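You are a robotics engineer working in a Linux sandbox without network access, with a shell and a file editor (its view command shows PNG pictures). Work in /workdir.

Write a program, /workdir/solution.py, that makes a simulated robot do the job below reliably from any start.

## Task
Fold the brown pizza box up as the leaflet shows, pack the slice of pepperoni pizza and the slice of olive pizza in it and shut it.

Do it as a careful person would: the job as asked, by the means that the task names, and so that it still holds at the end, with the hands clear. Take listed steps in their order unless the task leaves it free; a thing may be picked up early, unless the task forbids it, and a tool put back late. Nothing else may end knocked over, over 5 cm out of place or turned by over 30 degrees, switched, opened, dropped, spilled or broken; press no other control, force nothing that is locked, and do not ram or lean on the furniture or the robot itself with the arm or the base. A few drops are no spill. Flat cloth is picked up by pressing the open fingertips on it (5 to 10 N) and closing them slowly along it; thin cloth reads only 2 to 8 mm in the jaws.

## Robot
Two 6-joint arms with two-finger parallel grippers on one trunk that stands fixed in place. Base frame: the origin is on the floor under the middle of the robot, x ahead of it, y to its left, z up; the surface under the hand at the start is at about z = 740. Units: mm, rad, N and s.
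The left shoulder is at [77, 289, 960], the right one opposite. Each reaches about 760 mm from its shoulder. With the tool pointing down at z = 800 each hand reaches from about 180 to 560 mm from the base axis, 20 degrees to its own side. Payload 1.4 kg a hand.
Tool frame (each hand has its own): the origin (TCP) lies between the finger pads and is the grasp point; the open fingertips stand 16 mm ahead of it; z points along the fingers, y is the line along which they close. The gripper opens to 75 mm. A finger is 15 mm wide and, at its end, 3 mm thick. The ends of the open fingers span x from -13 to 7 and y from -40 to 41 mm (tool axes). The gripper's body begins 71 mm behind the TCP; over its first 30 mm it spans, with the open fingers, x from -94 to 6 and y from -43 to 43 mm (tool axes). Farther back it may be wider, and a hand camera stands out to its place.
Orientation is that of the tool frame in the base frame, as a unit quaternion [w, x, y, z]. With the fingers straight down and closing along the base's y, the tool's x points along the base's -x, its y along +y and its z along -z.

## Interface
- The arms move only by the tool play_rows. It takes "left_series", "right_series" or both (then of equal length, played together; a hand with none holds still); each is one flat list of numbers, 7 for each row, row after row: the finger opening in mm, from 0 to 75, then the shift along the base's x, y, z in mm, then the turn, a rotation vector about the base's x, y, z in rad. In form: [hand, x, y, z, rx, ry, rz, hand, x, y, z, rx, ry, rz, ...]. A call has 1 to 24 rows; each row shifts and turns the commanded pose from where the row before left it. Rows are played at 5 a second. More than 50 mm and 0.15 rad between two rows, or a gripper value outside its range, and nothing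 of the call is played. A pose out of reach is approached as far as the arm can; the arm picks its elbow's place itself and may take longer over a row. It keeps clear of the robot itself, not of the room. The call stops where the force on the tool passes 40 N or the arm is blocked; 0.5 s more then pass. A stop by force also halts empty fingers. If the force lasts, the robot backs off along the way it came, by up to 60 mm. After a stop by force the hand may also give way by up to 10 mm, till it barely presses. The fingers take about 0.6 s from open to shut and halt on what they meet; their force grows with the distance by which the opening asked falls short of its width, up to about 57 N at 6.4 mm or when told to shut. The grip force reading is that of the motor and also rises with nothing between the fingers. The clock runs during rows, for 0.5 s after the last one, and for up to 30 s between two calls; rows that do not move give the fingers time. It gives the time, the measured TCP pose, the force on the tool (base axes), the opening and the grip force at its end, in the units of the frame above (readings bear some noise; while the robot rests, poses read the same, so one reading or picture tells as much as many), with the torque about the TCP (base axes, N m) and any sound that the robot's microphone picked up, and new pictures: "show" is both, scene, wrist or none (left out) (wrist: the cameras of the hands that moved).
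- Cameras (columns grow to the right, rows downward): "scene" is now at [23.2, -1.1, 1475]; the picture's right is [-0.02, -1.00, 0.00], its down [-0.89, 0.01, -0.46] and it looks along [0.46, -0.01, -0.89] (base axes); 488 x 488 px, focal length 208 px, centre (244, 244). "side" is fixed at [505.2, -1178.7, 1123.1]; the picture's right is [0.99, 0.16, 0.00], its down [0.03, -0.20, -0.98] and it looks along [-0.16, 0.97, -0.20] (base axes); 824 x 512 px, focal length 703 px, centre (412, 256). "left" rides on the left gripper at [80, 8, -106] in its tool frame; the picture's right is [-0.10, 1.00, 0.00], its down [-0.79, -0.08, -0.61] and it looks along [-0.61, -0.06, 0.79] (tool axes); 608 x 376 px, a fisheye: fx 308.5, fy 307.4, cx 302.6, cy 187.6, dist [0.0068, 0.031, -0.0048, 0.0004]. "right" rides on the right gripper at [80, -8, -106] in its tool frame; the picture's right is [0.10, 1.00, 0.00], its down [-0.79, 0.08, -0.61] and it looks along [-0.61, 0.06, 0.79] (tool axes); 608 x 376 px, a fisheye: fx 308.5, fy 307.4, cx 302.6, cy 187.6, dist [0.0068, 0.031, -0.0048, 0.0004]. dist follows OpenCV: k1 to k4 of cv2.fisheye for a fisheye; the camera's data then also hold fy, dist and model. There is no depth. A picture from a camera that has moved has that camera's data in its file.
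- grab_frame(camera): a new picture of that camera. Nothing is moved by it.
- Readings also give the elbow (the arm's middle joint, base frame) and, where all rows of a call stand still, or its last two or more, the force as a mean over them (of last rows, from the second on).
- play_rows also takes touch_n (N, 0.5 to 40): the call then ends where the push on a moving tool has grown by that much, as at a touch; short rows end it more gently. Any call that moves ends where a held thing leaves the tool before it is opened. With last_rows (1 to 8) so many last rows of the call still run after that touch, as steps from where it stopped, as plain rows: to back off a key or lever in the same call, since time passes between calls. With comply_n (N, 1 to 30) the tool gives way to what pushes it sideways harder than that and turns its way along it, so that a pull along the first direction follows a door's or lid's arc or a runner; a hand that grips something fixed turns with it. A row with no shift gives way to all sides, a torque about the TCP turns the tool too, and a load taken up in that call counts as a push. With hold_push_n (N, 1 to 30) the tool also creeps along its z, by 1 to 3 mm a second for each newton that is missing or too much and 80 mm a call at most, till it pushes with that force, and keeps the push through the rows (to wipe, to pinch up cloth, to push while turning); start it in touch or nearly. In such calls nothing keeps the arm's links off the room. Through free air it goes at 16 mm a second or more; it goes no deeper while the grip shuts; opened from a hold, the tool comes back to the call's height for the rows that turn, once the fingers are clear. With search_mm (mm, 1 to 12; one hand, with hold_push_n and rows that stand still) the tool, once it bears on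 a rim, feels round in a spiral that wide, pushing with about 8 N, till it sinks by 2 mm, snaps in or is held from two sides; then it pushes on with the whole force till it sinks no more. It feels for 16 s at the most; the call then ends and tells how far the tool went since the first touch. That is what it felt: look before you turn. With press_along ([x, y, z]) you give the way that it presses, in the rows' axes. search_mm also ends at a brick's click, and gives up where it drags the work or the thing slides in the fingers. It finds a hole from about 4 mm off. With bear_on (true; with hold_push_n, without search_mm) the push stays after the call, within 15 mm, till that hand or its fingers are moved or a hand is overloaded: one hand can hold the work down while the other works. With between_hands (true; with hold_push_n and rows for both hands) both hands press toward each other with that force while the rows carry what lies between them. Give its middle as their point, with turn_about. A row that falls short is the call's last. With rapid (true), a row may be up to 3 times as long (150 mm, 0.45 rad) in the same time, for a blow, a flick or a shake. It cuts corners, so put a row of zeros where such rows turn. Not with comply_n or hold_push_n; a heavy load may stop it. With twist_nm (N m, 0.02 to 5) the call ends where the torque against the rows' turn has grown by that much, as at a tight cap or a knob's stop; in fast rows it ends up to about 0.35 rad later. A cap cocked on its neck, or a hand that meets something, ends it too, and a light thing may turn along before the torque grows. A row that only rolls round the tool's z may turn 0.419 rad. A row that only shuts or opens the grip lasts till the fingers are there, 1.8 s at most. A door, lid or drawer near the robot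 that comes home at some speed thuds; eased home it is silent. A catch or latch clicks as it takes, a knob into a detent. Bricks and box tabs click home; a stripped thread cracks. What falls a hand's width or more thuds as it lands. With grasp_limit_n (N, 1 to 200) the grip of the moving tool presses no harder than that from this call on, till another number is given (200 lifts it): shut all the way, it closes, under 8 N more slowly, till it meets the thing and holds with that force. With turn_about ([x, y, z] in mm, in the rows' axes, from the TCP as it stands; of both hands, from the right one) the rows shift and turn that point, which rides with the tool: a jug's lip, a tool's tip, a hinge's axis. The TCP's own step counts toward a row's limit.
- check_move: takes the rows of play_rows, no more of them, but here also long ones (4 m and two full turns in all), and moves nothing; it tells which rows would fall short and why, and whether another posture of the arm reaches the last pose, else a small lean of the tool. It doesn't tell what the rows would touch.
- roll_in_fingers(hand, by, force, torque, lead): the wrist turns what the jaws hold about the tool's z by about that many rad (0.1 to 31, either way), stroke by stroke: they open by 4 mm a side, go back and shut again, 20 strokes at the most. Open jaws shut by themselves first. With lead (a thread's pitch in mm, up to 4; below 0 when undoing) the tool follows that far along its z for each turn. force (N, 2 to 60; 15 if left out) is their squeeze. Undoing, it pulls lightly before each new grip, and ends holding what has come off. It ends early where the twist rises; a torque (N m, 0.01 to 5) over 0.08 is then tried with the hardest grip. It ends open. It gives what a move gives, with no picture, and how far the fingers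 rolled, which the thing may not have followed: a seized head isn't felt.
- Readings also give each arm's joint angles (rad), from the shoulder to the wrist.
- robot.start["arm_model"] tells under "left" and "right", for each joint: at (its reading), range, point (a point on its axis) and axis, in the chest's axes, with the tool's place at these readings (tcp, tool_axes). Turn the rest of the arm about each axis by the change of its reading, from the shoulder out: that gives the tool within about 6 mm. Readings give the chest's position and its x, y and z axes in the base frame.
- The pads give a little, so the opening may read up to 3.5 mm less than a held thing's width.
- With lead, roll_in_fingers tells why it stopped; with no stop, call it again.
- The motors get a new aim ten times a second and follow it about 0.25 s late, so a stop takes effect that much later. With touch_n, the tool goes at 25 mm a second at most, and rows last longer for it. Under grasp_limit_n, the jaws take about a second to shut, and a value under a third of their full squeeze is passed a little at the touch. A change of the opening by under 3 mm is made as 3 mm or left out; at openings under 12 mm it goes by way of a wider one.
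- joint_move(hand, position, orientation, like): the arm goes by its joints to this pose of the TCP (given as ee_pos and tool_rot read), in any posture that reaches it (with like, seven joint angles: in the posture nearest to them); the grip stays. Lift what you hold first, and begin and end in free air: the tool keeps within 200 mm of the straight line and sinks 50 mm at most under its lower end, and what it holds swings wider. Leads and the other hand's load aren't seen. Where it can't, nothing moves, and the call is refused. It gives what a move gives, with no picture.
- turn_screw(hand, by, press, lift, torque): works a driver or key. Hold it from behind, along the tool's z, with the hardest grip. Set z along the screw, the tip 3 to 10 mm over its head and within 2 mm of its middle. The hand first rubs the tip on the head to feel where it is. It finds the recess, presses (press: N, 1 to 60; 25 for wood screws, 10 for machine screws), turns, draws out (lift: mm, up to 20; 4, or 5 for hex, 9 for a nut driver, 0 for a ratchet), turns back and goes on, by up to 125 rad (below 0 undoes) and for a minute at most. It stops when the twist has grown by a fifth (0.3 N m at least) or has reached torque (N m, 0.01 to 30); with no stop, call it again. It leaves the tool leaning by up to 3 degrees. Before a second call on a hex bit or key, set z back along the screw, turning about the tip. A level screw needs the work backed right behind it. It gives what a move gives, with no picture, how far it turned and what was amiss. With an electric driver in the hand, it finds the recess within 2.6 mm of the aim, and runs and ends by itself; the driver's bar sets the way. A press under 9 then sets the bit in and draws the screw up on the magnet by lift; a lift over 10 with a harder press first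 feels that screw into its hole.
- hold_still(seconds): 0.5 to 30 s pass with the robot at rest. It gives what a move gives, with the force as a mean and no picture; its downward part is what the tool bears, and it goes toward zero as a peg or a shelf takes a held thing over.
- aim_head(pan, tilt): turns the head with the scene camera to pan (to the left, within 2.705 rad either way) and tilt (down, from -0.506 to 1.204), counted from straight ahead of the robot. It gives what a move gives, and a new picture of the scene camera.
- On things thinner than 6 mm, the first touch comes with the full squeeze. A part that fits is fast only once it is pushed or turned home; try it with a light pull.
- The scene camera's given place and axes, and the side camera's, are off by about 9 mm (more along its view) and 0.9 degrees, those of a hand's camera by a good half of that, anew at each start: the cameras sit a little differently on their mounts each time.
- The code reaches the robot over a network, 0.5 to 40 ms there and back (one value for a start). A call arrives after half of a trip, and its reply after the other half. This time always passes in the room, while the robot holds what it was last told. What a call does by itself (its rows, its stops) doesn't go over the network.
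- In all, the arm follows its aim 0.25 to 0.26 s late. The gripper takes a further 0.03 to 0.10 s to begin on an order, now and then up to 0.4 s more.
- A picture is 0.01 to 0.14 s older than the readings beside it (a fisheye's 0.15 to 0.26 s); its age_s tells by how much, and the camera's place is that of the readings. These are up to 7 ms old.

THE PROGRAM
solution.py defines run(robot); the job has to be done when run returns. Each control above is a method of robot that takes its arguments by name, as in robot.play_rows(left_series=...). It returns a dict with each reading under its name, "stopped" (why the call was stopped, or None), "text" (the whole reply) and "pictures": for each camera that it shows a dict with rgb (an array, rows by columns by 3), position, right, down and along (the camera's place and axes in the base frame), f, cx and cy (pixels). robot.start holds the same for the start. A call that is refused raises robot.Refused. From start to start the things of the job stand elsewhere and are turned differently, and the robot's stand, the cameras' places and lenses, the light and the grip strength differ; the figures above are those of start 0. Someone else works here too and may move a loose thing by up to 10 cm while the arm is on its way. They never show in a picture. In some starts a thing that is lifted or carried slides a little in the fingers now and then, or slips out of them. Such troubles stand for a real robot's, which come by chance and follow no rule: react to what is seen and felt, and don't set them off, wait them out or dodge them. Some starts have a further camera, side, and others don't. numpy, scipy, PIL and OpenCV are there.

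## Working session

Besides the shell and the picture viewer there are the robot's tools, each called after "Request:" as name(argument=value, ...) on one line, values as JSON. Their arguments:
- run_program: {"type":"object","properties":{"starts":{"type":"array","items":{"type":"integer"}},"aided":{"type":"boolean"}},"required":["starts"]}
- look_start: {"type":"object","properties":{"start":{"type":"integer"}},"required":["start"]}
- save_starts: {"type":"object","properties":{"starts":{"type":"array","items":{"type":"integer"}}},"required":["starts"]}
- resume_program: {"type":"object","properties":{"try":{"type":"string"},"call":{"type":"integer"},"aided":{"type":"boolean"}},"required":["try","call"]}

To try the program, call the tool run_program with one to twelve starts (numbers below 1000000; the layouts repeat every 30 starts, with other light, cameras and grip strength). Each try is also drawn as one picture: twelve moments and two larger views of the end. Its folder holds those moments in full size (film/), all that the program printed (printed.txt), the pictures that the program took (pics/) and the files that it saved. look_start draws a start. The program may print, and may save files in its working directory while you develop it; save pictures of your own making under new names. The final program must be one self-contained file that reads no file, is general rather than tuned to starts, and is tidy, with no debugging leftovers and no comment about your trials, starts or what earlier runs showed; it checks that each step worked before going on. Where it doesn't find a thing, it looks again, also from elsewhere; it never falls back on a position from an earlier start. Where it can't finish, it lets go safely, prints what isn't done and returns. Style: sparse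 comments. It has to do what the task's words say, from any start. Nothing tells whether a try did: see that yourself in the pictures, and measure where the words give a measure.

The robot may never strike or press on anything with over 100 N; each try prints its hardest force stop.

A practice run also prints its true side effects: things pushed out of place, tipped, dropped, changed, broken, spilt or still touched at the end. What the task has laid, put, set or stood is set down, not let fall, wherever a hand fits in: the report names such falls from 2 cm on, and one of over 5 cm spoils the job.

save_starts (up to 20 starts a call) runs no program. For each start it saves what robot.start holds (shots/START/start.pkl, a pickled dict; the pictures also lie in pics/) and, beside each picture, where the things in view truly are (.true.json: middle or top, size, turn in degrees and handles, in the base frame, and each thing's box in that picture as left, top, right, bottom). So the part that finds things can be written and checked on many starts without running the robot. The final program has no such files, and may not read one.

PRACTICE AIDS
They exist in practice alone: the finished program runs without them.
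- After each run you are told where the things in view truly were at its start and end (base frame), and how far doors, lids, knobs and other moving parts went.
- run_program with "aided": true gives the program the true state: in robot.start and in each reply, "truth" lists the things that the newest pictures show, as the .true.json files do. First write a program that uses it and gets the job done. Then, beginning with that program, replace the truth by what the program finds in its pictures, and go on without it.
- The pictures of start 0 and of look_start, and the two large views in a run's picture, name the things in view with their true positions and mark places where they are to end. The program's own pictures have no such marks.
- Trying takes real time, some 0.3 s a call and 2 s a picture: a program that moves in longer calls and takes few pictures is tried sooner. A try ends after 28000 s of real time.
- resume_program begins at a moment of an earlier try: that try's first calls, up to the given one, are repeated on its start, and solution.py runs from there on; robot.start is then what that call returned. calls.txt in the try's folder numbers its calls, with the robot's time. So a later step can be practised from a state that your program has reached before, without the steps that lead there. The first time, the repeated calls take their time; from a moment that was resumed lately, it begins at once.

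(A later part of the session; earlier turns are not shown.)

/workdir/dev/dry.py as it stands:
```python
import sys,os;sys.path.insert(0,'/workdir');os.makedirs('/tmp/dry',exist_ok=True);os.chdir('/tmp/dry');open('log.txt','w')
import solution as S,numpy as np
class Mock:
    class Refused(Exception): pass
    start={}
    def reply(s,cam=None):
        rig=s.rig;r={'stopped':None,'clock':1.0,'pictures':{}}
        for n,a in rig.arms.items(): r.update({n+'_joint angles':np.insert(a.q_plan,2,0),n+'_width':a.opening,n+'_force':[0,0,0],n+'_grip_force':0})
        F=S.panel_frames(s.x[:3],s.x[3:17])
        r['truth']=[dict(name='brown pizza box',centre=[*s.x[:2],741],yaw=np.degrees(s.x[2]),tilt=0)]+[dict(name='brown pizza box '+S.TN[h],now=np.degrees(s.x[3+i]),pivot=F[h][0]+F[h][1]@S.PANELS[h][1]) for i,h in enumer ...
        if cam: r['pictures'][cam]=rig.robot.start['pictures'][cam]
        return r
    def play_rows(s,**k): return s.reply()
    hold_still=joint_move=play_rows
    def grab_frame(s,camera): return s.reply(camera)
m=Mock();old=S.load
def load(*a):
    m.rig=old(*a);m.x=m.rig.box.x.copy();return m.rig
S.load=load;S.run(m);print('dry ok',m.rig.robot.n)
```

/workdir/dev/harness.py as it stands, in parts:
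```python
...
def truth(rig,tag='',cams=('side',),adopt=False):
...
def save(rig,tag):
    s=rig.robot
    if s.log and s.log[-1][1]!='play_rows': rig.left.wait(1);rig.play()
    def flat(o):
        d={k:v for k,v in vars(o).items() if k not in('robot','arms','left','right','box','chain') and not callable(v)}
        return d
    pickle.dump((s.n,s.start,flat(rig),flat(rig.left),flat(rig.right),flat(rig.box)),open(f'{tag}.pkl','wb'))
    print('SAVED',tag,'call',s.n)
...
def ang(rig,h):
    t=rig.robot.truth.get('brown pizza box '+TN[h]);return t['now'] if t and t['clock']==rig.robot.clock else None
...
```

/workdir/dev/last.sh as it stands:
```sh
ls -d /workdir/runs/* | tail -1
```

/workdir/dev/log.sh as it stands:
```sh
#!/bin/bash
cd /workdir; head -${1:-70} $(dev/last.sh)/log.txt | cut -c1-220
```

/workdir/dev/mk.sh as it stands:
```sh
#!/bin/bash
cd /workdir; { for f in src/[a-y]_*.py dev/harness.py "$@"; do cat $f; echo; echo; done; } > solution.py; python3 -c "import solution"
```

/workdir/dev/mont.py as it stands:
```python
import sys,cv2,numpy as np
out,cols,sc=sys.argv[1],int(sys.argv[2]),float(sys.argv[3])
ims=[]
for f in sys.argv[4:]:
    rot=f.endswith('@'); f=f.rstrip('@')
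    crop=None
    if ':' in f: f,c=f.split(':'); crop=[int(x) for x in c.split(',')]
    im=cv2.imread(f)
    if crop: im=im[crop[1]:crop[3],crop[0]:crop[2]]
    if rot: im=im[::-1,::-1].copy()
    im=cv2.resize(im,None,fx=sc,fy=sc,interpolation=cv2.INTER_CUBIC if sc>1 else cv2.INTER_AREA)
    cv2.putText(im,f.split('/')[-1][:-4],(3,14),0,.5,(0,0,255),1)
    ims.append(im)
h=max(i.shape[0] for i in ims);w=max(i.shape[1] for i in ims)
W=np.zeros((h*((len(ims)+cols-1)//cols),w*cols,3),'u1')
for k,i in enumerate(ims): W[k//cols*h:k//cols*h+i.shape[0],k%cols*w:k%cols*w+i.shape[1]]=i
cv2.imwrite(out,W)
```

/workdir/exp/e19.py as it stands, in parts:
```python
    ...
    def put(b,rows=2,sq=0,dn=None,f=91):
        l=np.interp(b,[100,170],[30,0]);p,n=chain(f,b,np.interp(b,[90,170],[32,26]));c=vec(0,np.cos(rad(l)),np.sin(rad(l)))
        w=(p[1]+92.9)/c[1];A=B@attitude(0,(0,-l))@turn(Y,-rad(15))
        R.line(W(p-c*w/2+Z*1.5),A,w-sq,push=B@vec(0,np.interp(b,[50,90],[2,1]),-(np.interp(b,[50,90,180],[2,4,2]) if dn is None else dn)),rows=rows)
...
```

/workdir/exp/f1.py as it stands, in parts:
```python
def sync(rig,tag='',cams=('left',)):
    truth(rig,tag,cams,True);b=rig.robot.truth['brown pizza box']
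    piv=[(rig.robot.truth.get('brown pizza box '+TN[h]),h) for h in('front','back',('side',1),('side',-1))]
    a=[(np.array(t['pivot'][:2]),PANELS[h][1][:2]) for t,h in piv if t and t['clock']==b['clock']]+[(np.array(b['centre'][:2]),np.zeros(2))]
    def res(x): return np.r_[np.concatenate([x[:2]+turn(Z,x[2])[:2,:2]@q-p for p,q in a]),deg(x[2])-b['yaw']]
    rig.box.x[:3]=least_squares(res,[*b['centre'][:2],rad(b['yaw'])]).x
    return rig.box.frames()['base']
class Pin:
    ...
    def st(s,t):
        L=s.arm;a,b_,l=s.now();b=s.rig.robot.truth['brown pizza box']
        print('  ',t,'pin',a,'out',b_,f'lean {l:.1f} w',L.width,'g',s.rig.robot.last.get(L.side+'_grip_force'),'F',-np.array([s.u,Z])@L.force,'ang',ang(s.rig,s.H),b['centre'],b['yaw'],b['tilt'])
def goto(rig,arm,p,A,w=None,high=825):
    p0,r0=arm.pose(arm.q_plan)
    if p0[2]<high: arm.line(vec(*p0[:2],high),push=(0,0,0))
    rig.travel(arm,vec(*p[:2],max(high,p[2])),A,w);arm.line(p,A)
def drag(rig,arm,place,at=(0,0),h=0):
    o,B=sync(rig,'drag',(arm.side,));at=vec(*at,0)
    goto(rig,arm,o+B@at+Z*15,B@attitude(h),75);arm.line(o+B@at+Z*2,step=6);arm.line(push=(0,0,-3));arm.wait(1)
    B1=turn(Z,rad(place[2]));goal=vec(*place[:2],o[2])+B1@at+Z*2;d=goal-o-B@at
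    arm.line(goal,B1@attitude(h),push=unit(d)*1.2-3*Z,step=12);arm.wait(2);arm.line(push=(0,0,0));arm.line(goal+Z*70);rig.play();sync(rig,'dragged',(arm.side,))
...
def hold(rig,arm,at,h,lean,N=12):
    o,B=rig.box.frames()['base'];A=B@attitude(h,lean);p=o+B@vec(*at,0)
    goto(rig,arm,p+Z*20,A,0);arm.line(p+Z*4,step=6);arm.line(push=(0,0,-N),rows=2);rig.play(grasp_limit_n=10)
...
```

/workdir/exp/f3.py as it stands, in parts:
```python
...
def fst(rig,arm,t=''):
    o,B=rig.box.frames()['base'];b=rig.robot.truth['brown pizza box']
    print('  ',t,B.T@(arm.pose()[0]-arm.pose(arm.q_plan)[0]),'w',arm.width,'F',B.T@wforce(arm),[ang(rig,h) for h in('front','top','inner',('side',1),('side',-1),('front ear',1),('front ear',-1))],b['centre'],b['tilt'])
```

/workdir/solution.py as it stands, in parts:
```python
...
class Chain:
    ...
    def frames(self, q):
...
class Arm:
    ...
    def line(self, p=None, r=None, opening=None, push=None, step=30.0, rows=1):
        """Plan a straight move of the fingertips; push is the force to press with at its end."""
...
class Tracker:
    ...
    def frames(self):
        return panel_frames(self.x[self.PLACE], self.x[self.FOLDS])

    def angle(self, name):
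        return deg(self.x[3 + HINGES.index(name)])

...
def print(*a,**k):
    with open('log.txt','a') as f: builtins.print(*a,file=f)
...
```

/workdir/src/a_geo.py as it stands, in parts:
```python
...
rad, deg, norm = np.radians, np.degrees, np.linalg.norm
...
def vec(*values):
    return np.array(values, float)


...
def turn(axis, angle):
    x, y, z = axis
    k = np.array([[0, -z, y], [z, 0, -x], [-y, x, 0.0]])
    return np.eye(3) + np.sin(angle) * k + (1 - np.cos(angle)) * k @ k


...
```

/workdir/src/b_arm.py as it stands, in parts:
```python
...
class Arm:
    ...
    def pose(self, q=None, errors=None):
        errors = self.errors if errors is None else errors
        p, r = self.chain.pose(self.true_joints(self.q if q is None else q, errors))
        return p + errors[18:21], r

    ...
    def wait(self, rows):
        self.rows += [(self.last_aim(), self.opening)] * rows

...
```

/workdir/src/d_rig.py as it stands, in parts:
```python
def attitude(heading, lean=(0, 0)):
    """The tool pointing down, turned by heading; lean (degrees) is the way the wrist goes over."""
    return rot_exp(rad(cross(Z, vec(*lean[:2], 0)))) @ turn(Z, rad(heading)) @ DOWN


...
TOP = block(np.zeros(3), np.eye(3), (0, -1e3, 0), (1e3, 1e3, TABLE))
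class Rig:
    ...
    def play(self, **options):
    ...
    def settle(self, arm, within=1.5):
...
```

```bash
cd /workdir && cat exp/e13.py exp/e14.py | head -30; tail -4 runs/023_start22/log.txt | cut -c1-200
cat > exp/f4.py <<'E'
def flatten(rig,arm,H,L,top=178,along=0,N=20,flip=None):
    sync(rig,'flat',(arm.side,));th=ang(rig,H);P=Pin(rig,arm,H,along,flip);a=L+7;r=.55*L
    goto(rig,arm,*P.pose(0,75,a,62)[:2],75,805);rig.settle(arm,2.5);P.put(0,75,a,14,step=10);rig.settle(arm)
    P.put(0,75,a,3,step=6);P.put(0,75,a,N=N,rows=3);l=0
    for i,t in enumerate(rad(np.r_[np.arange(max(th,85),top,8),top])):
        x,z=a+r*np.cos(t)+2*np.sin(t),r*np.sin(t)-2*np.cos(t)-1.4
        l=min(l+6,deg(np.arctan2(z,x)));w=max(np.hypot(x,z)-2,(a+L*np.cos(t))*np.cos(rad(l))+L*np.sin(t)*np.sin(rad(l)))
        P.put(-l,min(w,75),a,N=N,M=-8*w*max(0,np.sin(t-rad(90+l))),inw=2)
        if i%3==2: rig.play(grasp_limit_n=14);P.st(round(deg(t)))
    arm.wait(2);rig.play(grasp_limit_n=14);P.st('end');truth(rig,'',(arm.side,))
    P.put(-15,a-8,a,N=12,rows=3);P.put(-5,72,a,N=12,rows=4);P.put(0,72,a,8,rows=2);P.put(0,72,a,70,step=15);rig.play();sync(rig,'flat',(arm.side,))
E
cat > exp/e20.py <<'E'
def run(robot):
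    rig=load(robot,'023_start22/sides',Rig);L,R=rig.left,rig.right
    for s in(-1,1): flatten(rig,L,('side',s),48.2)
    sync(rig,'',('side',));save(rig,'sides')
E
dev/mk.sh exp/f[1234].py exp/e20.py && python3 dev/dry.py
```

```text
def run(robot):
    rig=load(robot,'018_start22/side1',Rig);rig.robot.strict=False
    arm=rig.left;H=('side',1);sync(rig)
    P=Pin(rig,arm,H,0);w=60
    P.put(0,w,12,60);P.put(0,w,12,12);rig.settle(arm)
    P.put(0,w,12,3,step=6);P.put(0,w,12,N=10,rows=2);P.put(0,3,4,wc=0,N=10,M=200,rows=8);arm.wait(2);rig.play(grasp_limit_n=30);P.st('pinch')
    P.put(0,3,-110,8,wc=0,N=0,rows=4);rig.play();P.st('moved');sync(rig,'m',('left','side'));P=Pin(rig,arm,H,0)
    P.put(0,3,4,wc=0,N=8);P.put(0,70,4,N=8,rows=8);P.put(0,70,20,15,rows=2);P.put(-10,75,42,15);rig.play();sync(rig,'m');P=Pin(rig,arm,H,0)
    a=44
    P.put(-12,75,a,3);P.put(-12,75,a,N=22,rows=3);rig.play();P.st('dn')
    for l,w in((-15,66),(-20,58),(-25,52),(-30,48),(-30,44),(-30,40),(-30,36),(-30,32),(-30,28),(-35,26),(-40,24),(-45,22),(-50,20),(-55,16),(-55,10),(-55,5)):
        P.put(l,w,a,N=22,M=300,rows=2);arm.wait(1);rig.play(grasp_limit_n=200);P.st((l,w))
    truth(rig,'c',('left','side'))
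    P.put(-20,70,a,N=15,rows=10);rig.play();P.st('open')
    P.put(-20,70,a,N=0,rows=2);P.put(0,70,a,70);rig.play();sync(rig,'e',('left','side'));save(rig,'s')
def run(robot):
    rig=load(robot,'021_start22/s',Rig)
    raise_panel(rig,rig.left,('side',-1),48.2,150)
    sync(rig,'end',('side','left'));save(rig,'sides')
   ('swept', 150, 23) pin [-39.8   2.3] out [-18.4  16.7] lean -33.9 w 23.3 g 6.0 F [ -2.8 -25.4] ang 140.3 [372.0, 121.0, 741.0] -2.0 0
T 171 273s stroke: box [372.0, 121.0, 742.0] -2.0 t0 flap? s+=82 fe+=-9 be+=-9 w+? s-=77 fe-=1 be-=1
T 173 273s end: box [372.0, 121.0, 742.0] -2.0 t0 flap? s+=82 fe+=-9 be+=-9 w+? s-=77 fe-=1 be-=1
SAVED sides call 174
dry ok 198
```

Request:
resume_program(try="023_start22", call=174, aided=true)

```text
start 22: the program ran to its end; ended at 310 s after 32 calls; force stops 0; side effects: none; picture: runs/035_start22/film.png
truly, at the start (base frame, mm): brown pizza box middle [331.0, 124.0, 741.0], turned 3.0 degrees; slice of pepperoni pizza middle [505.0, -343.0, 761.0], turned -105.0 degrees; brown pizza box inside top [330.0, 125.0, 743.0], turned 3.0 degrees; slice of olive pizza middle [513.0, -236.0, 761.0], turned 77.0 degrees; brown pizza box front wall middle [336.0, 8.0, 741.0], turned to -0.0 degrees (shut 90.0, open 0.0); brown pizza box left side middle [220.0, 119.0, 741.0], turned to 0.0 degrees (shut 90.0, open 0.0); brown pizza box wall top middle [337.0, -19.0, 741.0], turned to -0.0 degrees (shut 90.0, open 0.0); brown pizza box left front ear middle [225.0, 1.0, 741.0], turned to -0.0 degrees (shut 90.0, open 0.0); brown pizza box right side middle [441.0, 129.0, 741.0], turned to 0.0 degrees (shut 90.0, open 0.0); wooden serving board middle [509.0, -290.0, 746.0], turned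 -5.0 degrees; brown pizza box inner wall middle [338.0, -46.0, 741.0], turned to 0.0 degrees (shut 90.0, open 0.0); brown pizza box back wall middle [325.0, 239.0, 741.0], turned to -0.0 degrees (shut 90.0, open 0.0); brown pizza box right front ear middle [446.0, 11.0, 741.0], turned to -0.0 degrees (shut 90.0, open 0.0); brown pizza box left back ear middle [215.0, 234.0, 741.0], turned to 0.0 degrees (shut 90.0, open 0.0); brown pizza box right back ear middle [436.0, 244.0, 741.0], turned to 0.0 degrees (shut 90.0, open 0.0); brown pizza box lid middle [320.0, 350.0, 741.0], turned to 0.0 degrees (shut 90.0, open 0.0)
truly, at the end (base frame, mm): brown pizza box middle [372.0, 120.0, 742.0], turned -2.0 degrees; slice of pepperoni pizza middle [505.0, -343.0, 761.0], turned -105.0 degrees; brown pizza box inside top [372.0, 122.0, 743.0], turned -2.0 degrees; slice of olive pizza middle [513.0, -236.0, 761.0], turned 77.0 degrees; brown pizza box right side middle [462.0, 118.0, 765.0], turned to 82.3 degrees (shut 90.0, open 0.0); brown pizza box right back ear middle [470.0, 232.0, 765.0], turned to -10.1 degrees (shut 90.0, open 0.0); brown pizza box right front ear middle [463.0, 1.0, 765.0], turned to -10.1 degrees (shut 90.0, open 0.0); brown pizza box back wall middle [376.0, 236.0, 741.0], turned to -0.0 degrees (shut 90.0, open 0.0); brown pizza box front wall middle [369.0, 5.0, 742.0], turned to 0.1 degrees (shut 90.0, open 0.0); brown pizza box left side middle [281.0, 123.0, 765.0], turned to 79.2 degrees (shut 90.0, open 0.0); brown pizza box wall top middle [368.0, -23.0, 742.0], turned to -0.0 degrees (shut 90.0, open 0.0); brown pizza box inner wall middle [367.0, -50.0, 742.0], turned to -0.0 degrees (shut 90.0, open 0.0); brown pizza box left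 back ear middle [284.0, 238.0, 765.0], turned to -1.1 degrees (shut 90.0, open 0.0); brown pizza box left front ear middle [277.0, 6.0, 765.0], turned to -1.1 degrees (shut 90.0, open 0.0); brown pizza box right lid wing middle [480.0, 347.0, 742.0], turned to 0.1 degrees (shut 90.0, open 0.0); brown pizza box lid middle [379.0, 347.0, 741.0], turned to 0.0 degrees (shut 90.0, open 0.0)
truly, parts that move: brown pizza box front wall turns from 90 (shut) to 0 (open) degrees: -0 at the start, -0 to 0.1 on the way, 0.1 at the end; brown pizza box left side turns from 90 (shut) to 0 (open) degrees: 0 at the start, 0 to 138.5 on the way, 79.2 at the end; brown pizza box wall top turns from 90 (shut) to 0 (open) degrees: -0 at the start, -0 to -0 on the way, -0 at the end; brown pizza box left front ear turns from 90 (shut) to 0 (open) degrees: -0 at the start, -7.3 to 0.7 on the way, -1.1 at the end; brown pizza box right side turns from 90 (shut) to 0 (open) degrees: 0 at the start, 0 to 141.6 on the way, 82.3 at the end; brown pizza box inner wall turns from 90 (shut) to 0 (open) degrees: 0 at the start, 0 to 0 on the way, -0 at the end; brown pizza box back wall turns from 90 (shut) to 0 (open) degrees: -0 at the start, -0 to -0 on the way, -0 at the end; brown pizza box right front ear turns from 90 (shut) to 0 (open) degrees: -0 at the start, -18.1 to -0 on the way, -10.1 at the end
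```

```bash
cd /workdir && dev/log.sh
```

```text
T 175 274s flat: box [372.0, 121.0, 742.0] -2.0 t0 flap? s+=82 fe+=-9 be+=-9 w+? s-=77 fe-=1 be-=1
   101 pin [-55.3   3.9] out [ 4.2 22.9] lean -17.7 w 60.0 g 0.1 F [ -4.1 -22.5] ang 98.1 [372.0, 121.0, 741.0] -2.0 0
   125 pin [-56.1   3.3] out [-13.8  25.1] lean -27.2 w 45.1 g 0.1 F [ -4.  -22.7] ang 124.7 [372.0, 121.0, 741.0] -2.0 0
   149 pin [-51.9   5.2] out [-17.3  20.4] lean -23.8 w 35.3 g 3.8 F [ -0.7 -17.9] ang 138.5 [372.0, 121.0, 741.0] -2.0 0
   173 pin [-36.5   5.5] out [-6.1 12.1] lean -12.1 w 28.6 g 3.4 F [ -2.1 -18.8] ang 137.0 [372.0, 121.0, 741.0] -2.0 0
   end pin [-31.1   5.3] out [-2.3  9.7] lean -8.6 w 26.6 g 4.8 F [ -2.4 -19.9] ang 128.9 [372.0, 121.0, 741.0] -2.0 0
T 188 289s : box [372.0, 121.0, 741.0] -2.0 t0 flap? s+=82 fe+=-9 be+=-9 w+? s-=129 fe-=-1 be-=-1
T 190 292s flat: box [376.0, 121.0, 742.0] -1.0 t0 flap? s+=82 fe+=-9 be+=-9 w+? s-=79 fe-=-1 be-=-1
T 191 292s flat: box [376.0, 121.0, 742.0] -1.0 t0 flap? s+=82 fe+=-9 be+=-9 w+? s-=79 fe-=-1 be-=-1
   101 pin [-58.7   4.5] out [-0.6 22.4] lean -17.1 w 58.3 g 0.2 F [ -2.1 -18.5] ang 98.1 [377.0, 121.0, 741.0] -1.0 0
   125 pin [-60.4   3.1] out [-18.6  23.8] lean -26.3 w 44.2 g 0.1 F [ -1.9 -18.3] ang 122.8 [377.0, 121.0, 741.0] -1.0 0
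   149 pin [-57.3   3.3] out [-22.7  17.9] lean -22.8 w 35.0 g 2.9 F [  1.1 -22.3] ang 141.3 [377.0, 121.0, 741.0] -1.0 0
   173 pin [-42.    3.6] out [-11.8   9.4] lean -10.8 w 28.3 g 3.8 F [  0.6 -19.6] ang 141.6 [377.0, 121.0, 741.0] -1.0 0
   end pin [-38.5   3.3] out [-7.9  7. ] lean -6.9 w 28.3 g 3.8 F [  0.7 -20.5] ang 138.0 [377.0, 121.0, 741.0] -1.0 0
T 202 306s : box [377.0, 121.0, 741.0] -1.0 t0 flap? s+=138 fe+=-11 be+=-11 s-=79 fe-=-1 be-=-1 w-?
T 204 309s flat: box [372.0, 120.0, 742.0] -2.0 t0 flap? s+=82 fe+=-10 be+=-10 s-=79 fe-=-1 be-=-1 w-?
T 205 309s : box [372.0, 120.0, 742.0] -2.0 t0 flap? s+=82 fe+=-10 be+=-10 s-=79 fe-=-1 be-=-1 w-?
SAVED sides call 206
```

```bash
cd /workdir
cat > exp/f4.py <<'E'
def crease(rig,arm,H,L,top,along=0,N=23,flip=None,amax=44,flex=0,pitch=0,tries=6):
    for k in range(tries):
        sync(rig,'stroke',(arm.side,));th=ang(rig,H)
        if th is None: th=rig.box.angle(H)
        if th>.62*(top-flex-16)-7: break
        P=Pin(rig,arm,H,along,flip);P.pitch=pitch;c,sn=np.cos(rad(th)),np.sin(rad(th))
        a=min(70-L*c,amax);l0=5.5 if th<3 else 1;l=0;t0=th
        if k==0: goto(rig,arm,*P.pose(l0,75,a,62)[:2],75,805)
        else: P.put(l0,75,a,62)
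        P.put(l0,75,a,16,step=10);rig.settle(arm)
        P.put(l0,75,a,7,step=6);P.put(l0,75,a,5 if th<3 else 3,N=N*.8,share=0,rows=3)
        if th<45:
            w=a+L*c
            for i,wc in enumerate(np.arange(72,w-17,-3)): P.put(l0*max(.4,1-i/11),max(wc,w-2),a-min(i+1,2),wc=wc,N=N*.8,share=0);arm.wait(1 if wc<w+4 else 0)
            rig.play(grasp_limit_n=9);P.st('light')
            w=arm.width;a=np.clip(w+1-L*c,a-10,a+5);h=L*sn
            P.put(0,w,a,wc=w-9,N=N,inw=2);arm.wait(3)
            for t in rad(np.arange(th+3,140,3)):
                x,z=a+L*np.cos(t),L*np.sin(t);d=np.hypot(x,z);l=deg(np.arctan2(z,x)-np.arcsin(min(1,h/d)));w=np.sqrt(d*d-h*h)
                P.put(-l,w-1,a,wc=w-8,N=N,M=min(270,l*15),inw=3)
                if l>31: break
            rig.play(grasp_limit_n=16);P.st(('stuck',round(deg(t)),round(w)));t0=deg(t)
        if t0-l>36:
            for t in rad(np.r_[np.arange(t0+8,top,8),top]):
                r=min(.62*L,a*np.sin(rad(33))/np.sin(max(t,1.6)-rad(33)));x,z=a+r*np.cos(t)+2*np.sin(t),r*np.sin(t)-2*np.cos(t)-1.4
                l=min(33,l+8,deg(np.arctan2(z,x)) if deg(t)>115 else 33)
                w=max(np.hypot(x,z)-2 if deg(t)>115 else 0,(a+L*np.cos(t))*np.cos(rad(l))+L*np.sin(t)*np.sin(rad(l)))
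                P.put(-l,min(w,75),a,N=N,M=np.interp(deg(t),[100,160],[250,-60]),inw=3)
            arm.wait(2);rig.play(grasp_limit_n=14);P.st(('swept',round(deg(t)),round(w)));truth(rig,'',(arm.side,))
            P.put(-25,a+5,a,N=15,M=100,rows=3);P.put(-12,72,a,N=12,rows=3)
        p,A=arm.pose(arm.q_plan);arm.line(opening=75,rows=3);arm.line(push=(0,0,0),rows=2);arm.line(p-A[:,2]*15+Z*10);P.put(0,75,a,66,step=15);rig.play()
E
cat > exp/e21.py <<'E'
def run(robot):
    rig=load(robot,'032_start22/lifted',Rig);L,R=rig.left,rig.right
    crease(rig,L,'inner',44.5,168,along=15,flex=10)
    sync(rig,'',('side',));save(rig,'hook')
    crease(rig,L,'front',56.4,60,along=15,tries=2)
    sync(rig,'',('side',));save(rig,'front')
E
cat exp/e16.py | head -5; grep -n "stroke(" runs/032_start22/*.py 2>/dev/null | tail -2; dev/mk.sh exp/f[1234].py exp/e21.py && python3 dev/dry.py; python3 - <<'E'
import solution as S,numpy as np
class R: start={};Refused=Exception
rig=S.load(R,'032_start22/lifted',S.Rig);o,B=rig.box.frames()['base']
for a in rig.arms.values(): p,r=a.pose();print(B.T@(p-o),B.T@r[:,0])
P=S.Pin(rig,rig.left,'inner',15);p,r,_=P.pose(0,75,20,3);print(B.T@(p-o),B.T@r[:,0])
E
```

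```text
def run(robot):
    rig=load(robot,'023_start22/sides',Rig);L,R=rig.left,rig.right
    o,B=sync(rig,'s',('side',))
    hold(rig,L,(0,170),0,(0,10))
    H=('front ear',-1);A=B@attitude(100,(0,-15))
966:    Pin.pitch=12;stroke(rig,R,'top',51.3,0)
967:    stroke(rig,R,'top',51.3,ang(rig,'top')+ang(rig,'inner')*.87)
dry ok 312
[-44.7 245.4 157.5] [-1. -0.  0.]
[  -4.2 -170.6   61.8] [-1.   0.  -0.2]
[ -15.  -165.2    1.6] [-1.  0.  0.]
```

```bash
cd /workdir && sed -i "s/crease(rig,L,'inner'/park(rig,R);rig.play();crease(rig,L,'inner'/" exp/e21.py && dev/mk.sh exp/f[1234].py exp/e21.py && python3 dev/dry.py
```

```text
dry ok 312
```

Request:
resume_program(try="032_start22", call=267, aided=true)

```text
start 22: the program ran to its end; ended at 584 s after 63 calls; force stops 0; side effects: none; picture: runs/036_start22/film.png
truly, at the start (base frame, mm): brown pizza box middle [331.0, 124.0, 741.0], turned 3.0 degrees; slice of pepperoni pizza middle [505.0, -343.0, 761.0], turned -105.0 degrees; brown pizza box inside top [330.0, 125.0, 743.0], turned 3.0 degrees; slice of olive pizza middle [513.0, -236.0, 761.0], turned 77.0 degrees; brown pizza box front wall middle [336.0, 8.0, 741.0], turned to -0.0 degrees (shut 90.0, open 0.0); brown pizza box left side middle [220.0, 119.0, 741.0], turned to 0.0 degrees (shut 90.0, open 0.0); brown pizza box wall top middle [337.0, -19.0, 741.0], turned to -0.0 degrees (shut 90.0, open 0.0); brown pizza box left front ear middle [225.0, 1.0, 741.0], turned to -0.0 degrees (shut 90.0, open 0.0); brown pizza box right side middle [441.0, 129.0, 741.0], turned to 0.0 degrees (shut 90.0, open 0.0); wooden serving board middle [509.0, -290.0, 746.0], turned -5.0 degrees; brown pizza box inner wall middle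 [338.0, -46.0, 741.0], turned to 0.0 degrees (shut 90.0, open 0.0); brown pizza box back wall middle [325.0, 239.0, 741.0], turned to -0.0 degrees (shut 90.0, open 0.0); brown pizza box right front ear middle [446.0, 11.0, 741.0], turned to -0.0 degrees (shut 90.0, open 0.0); brown pizza box left back ear middle [215.0, 234.0, 741.0], turned to 0.0 degrees (shut 90.0, open 0.0); brown pizza box right back ear middle [436.0, 244.0, 741.0], turned to 0.0 degrees (shut 90.0, open 0.0); brown pizza box lid middle [320.0, 350.0, 741.0], turned to 0.0 degrees (shut 90.0, open 0.0)
truly, at the end (base frame, mm): brown pizza box middle [407.0, 174.0, 742.0], turned -7.0 degrees; slice of pepperoni pizza middle [505.0, -343.0, 761.0], turned -105.0 degrees; brown pizza box inside top [408.0, 175.0, 743.0], turned -7.0 degrees; slice of olive pizza middle [513.0, -236.0, 761.0], turned 77.0 degrees; brown pizza box inner wall middle [391.0, 40.0, 786.0], turned to 82.9 degrees (shut 90.0, open 0.0); brown pizza box wall top middle [391.0, 36.0, 762.0], turned to 1.5 degrees (shut 90.0, open 0.0); brown pizza box front wall middle [394.0, 61.0, 751.0], turned to 22.8 degrees (shut 90.0, open 0.0); brown pizza box left front ear middle [330.0, 89.0, 773.0], turned to 79.9 degrees (shut 90.0, open 0.0); brown pizza box right front ear middle [458.0, 73.0, 770.0], turned to 78.0 degrees (shut 90.0, open 0.0); brown pizza box left side middle [314.0, 185.0, 764.0], turned to 71.7 degrees (shut 90.0, open 0.0); brown pizza box right side middle [497.0, 163.0, 765.0], turned to 80.0 degrees (shut 90.0, open 0.0); brown pizza box left back ear middle [350.0, 270.0, 773.0], turned to 88.4 degrees (shut 90.0, open 0.0); brown pizza box right back ear middle [482.0, 255.0, 770.0], turned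 to 86.2 degrees (shut 90.0, open 0.0); brown pizza box back wall middle [421.0, 289.0, 741.0], turned to -0.0 degrees (shut 90.0, open 0.0); wooden serving board middle [509.0, -290.0, 746.0], turned -5.0 degrees; pizza box leaflet middle [706.0, 201.0, 873.0], turned -73.0 degrees
truly, parts that move: brown pizza box front wall turns from 90 (shut) to 0 (open) degrees: -0 at the start, -0.1 to 53.5 on the way, 22.8 at the end; brown pizza box left side turns from 90 (shut) to 0 (open) degrees: 0 at the start, 0 to 71.7 on the way, 71.7 at the end; brown pizza box wall top turns from 90 (shut) to 0 (open) degrees: -0 at the start, -0 to 13.5 on the way, 1.5 at the end; brown pizza box left front ear turns from 90 (shut) to 0 (open) degrees: -0 at the start, -0 to 80.3 on the way, 79.9 at the end; brown pizza box right side turns from 90 (shut) to 0 (open) degrees: 0 at the start, 0 to 91.4 on the way, 80 at the end; brown pizza box inner wall turns from 90 (shut) to 0 (open) degrees: 0 at the start, 0 to 154.9 on the way, 82.9 at the end; brown pizza box back wall turns from 90 (shut) to 0 (open) degrees: -0 at the start, -0.1 to -0 on the way, -0 at the end; brown pizza box right front ear turns from 90 (shut) to 0 (open) degrees: -0 at the start, -0 to 81.9 on the way, 78 at the end
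```

```bash
cd /workdir && dev/log.sh
```

```text
T 269 455s stroke: box [378.0, 133.0, 742.0] -1.0 t0 front? top? inner? s+=74 fe+=78 be+=87 s-=72 fe-=80 be-=89
   light pin [-24.9   4.4] out [44.3  2.8] lean 1.4 w 66.7 g 9.4 F [ -2.2 -16.5] ang 16.7 [378.0, 133.0, 742.0] -1.0 0
   ('stuck', 66, 58) pin [-21.    3.5] out [24.3 29.8] lean -30.2 w 49.9 g 0.0 F [ -6.  -21.5] ang 36.5 [387.0, 139.0, 742.0] -4.0 0
T 277 480s stroke: box [395.0, 146.0, 742.0] -6.0 t0 inner=16 lid? flap? s+=82 fe+=78 be+=87 w+? s-=72 fe-=80 be-=89 w-?
   light pin [-25.    4.9] out [44.5  3.3] lean 1.3 w 67.0 g 8.7 F [ -2.8 -17.6] ang 16.6 [395.0, 146.0, 742.0] -6.0 0
   ('stuck', 67, 58) pin [-17.5   3.8] out [26.4 29.8] lean -30.6 w 48.5 g 0.0 F [ -6.2 -20.1] ang 42.2 [400.0, 150.0, 741.0] -8.0 0
T 282 495s stroke: box [405.0, 156.0, 742.0] -7.0 t0 inner=17 lid? flap? s+=82 fe+=78 be+=87 w+? s-=72 fe-=80 be-=89 w-?
   light pin [-29.5   4.1] out [44.   1.8] lean 1.8 w 71.0 g 12.1 F [ -2.9 -16.5] ang 17.9 [405.0, 156.0, 742.0] -7.0 0
   ('stuck', 71, 59) pin [-19.8   3.4] out [27.2 32.1] lean -31.4 w 52.6 g 0.0 F [ -6.3 -17.7] ang 48.0 [405.0, 156.0, 742.0] -7.0 0
   ('swept', 168, 7) pin [-16.2   1. ] out [21.4 30. ] lean -37.7 w 44.9 g 12.8 F [-10.7 -24.8] ang 52.1 [406.0, 162.0, 742.0] -7.0 0
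T 290 512s : box [406.0, 162.0, 742.0] -7.0 t0 top=2 inner=52 lid? flap? s+=82 fe+=62 be+=86 w+? s-=72 fe-=80 be-=88 w-?
T 292 516s stroke: box [407.0, 170.0, 742.0] -6.0 t0 inner=25 lid? flap? s+=82 fe+=61 be+=86 w+? s-=72 fe-=80 be-=88 w-?
   light pin [-31.1   4.6] out [42.   2.6] lean 1.5 w 70.6 g 11.0 F [ -1.3 -17.5] ang 26.1 [407.0, 170.0, 742.0] -6.0 0
   ('stuck', 85, 53) pin [-24.1   3.4] out [17.6 29.7] lean -32.2 w 46.8 g 0.1 F [ -3.2 -21.6] ang 69.9 [407.0, 170.0, 742.0] -6.0 0
   ('swept', 168, 8) pin [-22.8   1.5] out [-13.    8.3] lean -34.8 w 9.4 g 10.5 F [ -4.9 -23.1] ang 140.0 [408.0, 170.0, 742.0] -7.0 0
T 300 533s : box [408.0, 170.0, 742.0] -7.0 t0 inner=140 flap? s+=82 fe+=75 be+=86 w+? s-=72 fe-=80 be-=88 w-?
T 302 536s stroke: box [408.0, 172.0, 742.0] -7.0 t0 top=1 inner=72 lid? flap? s+=82 fe+=70 be+=86 w+? s-=72 fe-=80 be-=88 w-?
   ('swept', 168, 17) pin [-47.    2.6] out [-28.9   9.3] lean -20.3 w 16.8 g 0.0 F [ -0.2 -24.2] ang 154.9 [408.0, 172.0, 742.0] -7.0 0
T 308 546s : box [408.0, 172.0, 742.0] -7.0 t0 top=14 inner=155 flap? s+=82 fe+=81 be+=86 w+? s-=72 fe-=80 be-=88 w-?
T 310 550s stroke: box [408.0, 172.0, 742.0] -7.0 t0 top=2 inner=82 lid? flap? s+=82 fe+=78 be+=86 w+? s-=72 fe-=80 be-=88 w-?
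T 311 550s : box [408.0, 172.0, 742.0] -7.0 t0 top=2 inner=82 lid? flap? s+=82 fe+=78 be+=86 w+? s-=72 fe-=80 be-=88 w-?
SAVED hook call 312
T 313 550s stroke: box [408.0, 172.0, 742.0] -7.0 t0 top=2 inner=82 lid? flap? s+=82 fe+=78 be+=86 w+? s-=72 fe-=80 be-=88 w-?
   light pin [-7.1  4.6] out [57.5  1.8] lean 2.5 w 62.2 g 7.2 F [ -2.8 -17.8] ang 0.2 [408.0, 171.0, 742.0] -7.0 0
   ('stuck', 36, 62) pin [-3.7  3.6] out [44.9 33.4] lean -31.5 w 54.5 g 2.5 F [ -4. -20.] ang 35.6 [408.0, 172.0, 741.0] -7.0 0
T 321 567s stroke: box [408.0, 173.0, 742.0] -7.0 t0 front=14 top=2 inner=83 lid? flap? s+=82 fe+=78 be+=86 w+? s-=72 fe-=80 be-=88 w-?
   light pin [-14.7   4.3] out [55.6  1.7] lean 2.1 w 67.9 g 10.2 F [ -2.4 -15.5] ang 14.0 [408.0, 171.0, 741.0] -7.0 0
   ('stuck', 53, 65) pin [-10.7   4. ] out [40.9 34.4] lean -30.5 w 57.4 g 0.6 F [ -3.5 -19.3] ang 53.5 [408.0, 172.0, 741.0] -7.0 0
T 329 583s : box [407.0, 174.0, 742.0] -7.0 t0 front=23 top=2 inner=83 lid? flap? s+=80 fe+=78 be+=86 w+? s-=72 fe-=80 be-=88 w-?
SAVED front call 330
```

```bash
cd /workdir && python3 dev/mont.py dev/m.png 3 0.7 runs/036_start22/v/02{69,77,90}*.png runs/036_start22/v/03{08,29}*.png runs/036_start22/v/0311*:200,100,500,300
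```

```text
[ WARN:0@0.045] global loadsave.cpp:275 findDecoder imread_('runs/036_start22/v/0311*'): can't open/read file: check file path/integrity
Traceback (most recent call last):
  File "/workdir/dev/mont.py", line 9, in <module>
    if crop: im=im[crop[1]:crop[3],crop[0]:crop[2]]
                ~~^^^^^^^^^^^^^^^^^^^^^^^^^^^^^^^^^
TypeError: 'NoneType' object is not subscriptable
```

View /workdir/dev/m.png

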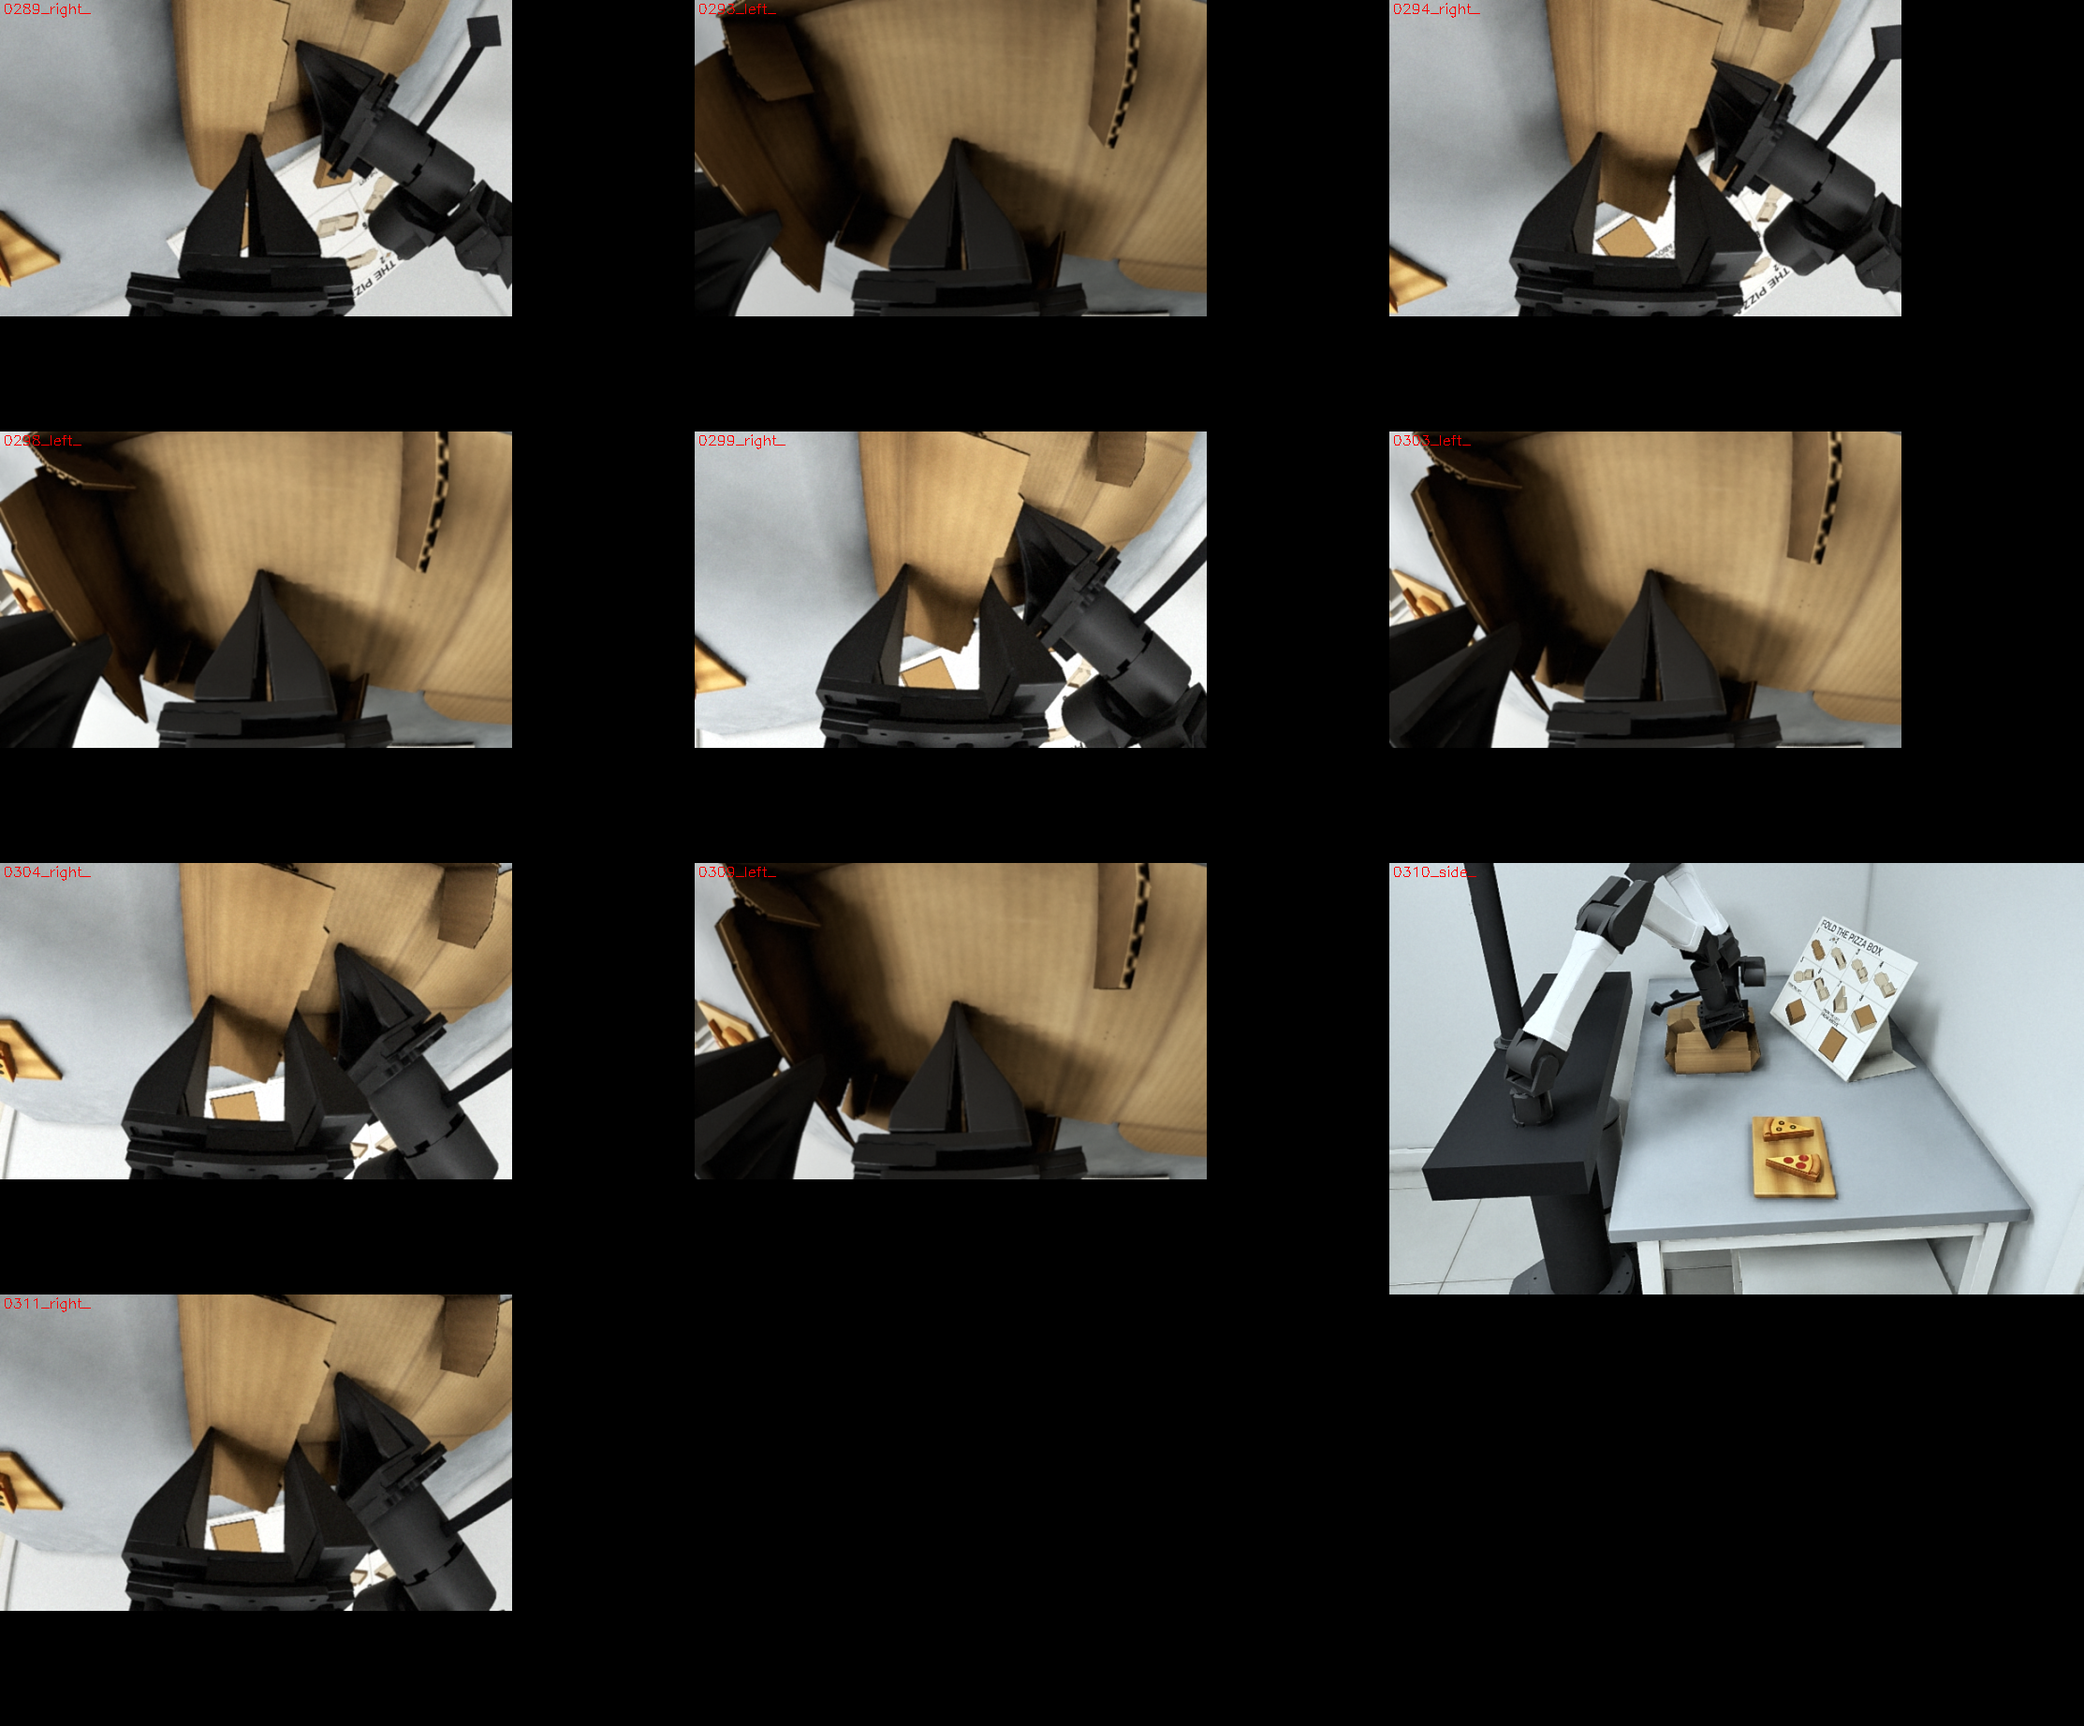

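```bash
cd /workdir && cat > dev/mont.py <<'E'
import sys,os,glob,cv2,numpy as np
out,cols,sc=sys.argv[1],int(sys.argv[2]),float(sys.argv[3])
cv2.imwrite(out,np.zeros((8,8,3),'u1'))
ims=[]
for f in sys.argv[4:]:
    rot=f.endswith('@'); f=f.rstrip('@');crop=None
    if ':' in f: f,c=f.split(':'); crop=[int(x) for x in c.split(',')]
    for g in sorted(glob.glob(f)):
        im=cv2.imread(g)
        if crop: im=im[crop[1]:crop[3],crop[0]:crop[2]]
        if rot: im=im[::-1,::-1].copy()
        s=sc if not ims else min(ims[0].shape[1]/im.shape[1],ims[0].shape[0]/im.shape[0])
        im=cv2.resize(im,None,fx=s,fy=s,interpolation=cv2.INTER_CUBIC if s>1 else cv2.INTER_AREA)
        cv2.putText(im,g.split('/')[-1][:-4],(3,14),0,.5,(0,0,255),1);ims.append(im)
h=max(i.shape[0] for i in ims);w=max(i.shape[1] for i in ims)
W=np.zeros((h*((len(ims)+cols-1)//cols),w*cols,3),'u1')
for k,i in enumerate(ims): W[k//cols*h:k//cols*h+i.shape[0],k%cols*w:k%cols*w+i.shape[1]]=i
s=min(1,(1.5e6/W.shape[0]/W.shape[1])**.5);cv2.imwrite(out,cv2.resize(W,None,fx=s,fy=s,interpolation=cv2.INTER_AREA))
E
cat > exp/e22.py <<'E'
def run(robot):
    rig=load(robot,'036_start22/front',Rig);L,R=rig.left,rig.right
    drag(rig,L,(375,110,0),(-10,0))
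    hold(rig,L,(-10,30),0,(0,25),22);o,B=sync(rig,'',('side',));W=lambda p:o+B@p;S={'F':0,'D':0}
    def pose(f,rho,l,w):
        c=vec(0,np.cos(rad(l)),np.sin(rad(l)));d=lambda a:vec(0,-np.cos(rad(a)),np.sin(rad(a)))
        p=vec(0,-91.5,0)+55*d(f)-1.4*d(f+90)-(55-rho)*d(max(f,90-l))
        return W(p+c*w/2+Z*1.5),B@attitude(0,(0,-l))@turn(Y,-rad(15)),w
    def put(f,rho,l,w,sq=0,n=2,rows=2,tag=''):
        p,A,w=pose(f,rho,l,w)
        for i in range(n+1):
            R.line(p,A,w-sq,push=B@vec(0,S['F'],-S['D']),rows=rows if i==0 else 1)
            if not n: return
            R.wait(1);rig.play(grasp_limit_n=25);e=B.T@(p-R.pose()[0]);S['F']+=np.clip(.15*e[1],-1.5,1.5)
            if abs(e[1])<1.5: break
        fst(rig,R,f"{tag} {S['F']:.1f}")
    p,A,w=pose(23,46,30,65);goto(rig,R,p+B@vec(0,-35,45),A,w);R.line(p-B[:,1]*10,step=10);rig.settle(R);put(23,46,30,65,n=0)
    for f in range(30,81,10): S['F'],S['D']=4*np.sin(rad(f)),-4*np.cos(rad(f));put(f,46,30,65,n=f in(50,80),tag=f)
    put(87,46,30,65,tag=87);put(87,46,30,36,tag='close');truth(rig,'',('right',));save(rig,'up')
    for b in range(90,181,15):
        l=np.interp(b,[100,170],[30,0]);r=np.interp(b,[90,170],[27,24]);y,z=1.4+r*np.sin(rad(b))-1.4*np.cos(rad(b)),55+r*np.cos(rad(b))+1.4*np.sin(rad(b))
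        S['D']=np.interp(b,[90,120,180],[2,4,3]);put(87,z-y*np.tan(rad(l)),l,max(y/np.cos(rad(l)),8.4),sq=6*(b==180),tag=b)
        if b in(120,180): truth(rig,'',('left','right'))
    save(rig,'sq')
E
dev/mk.sh exp/f[1234].py exp/e22.py && python3 dev/dry.py
```

```text
dry ok 355
```

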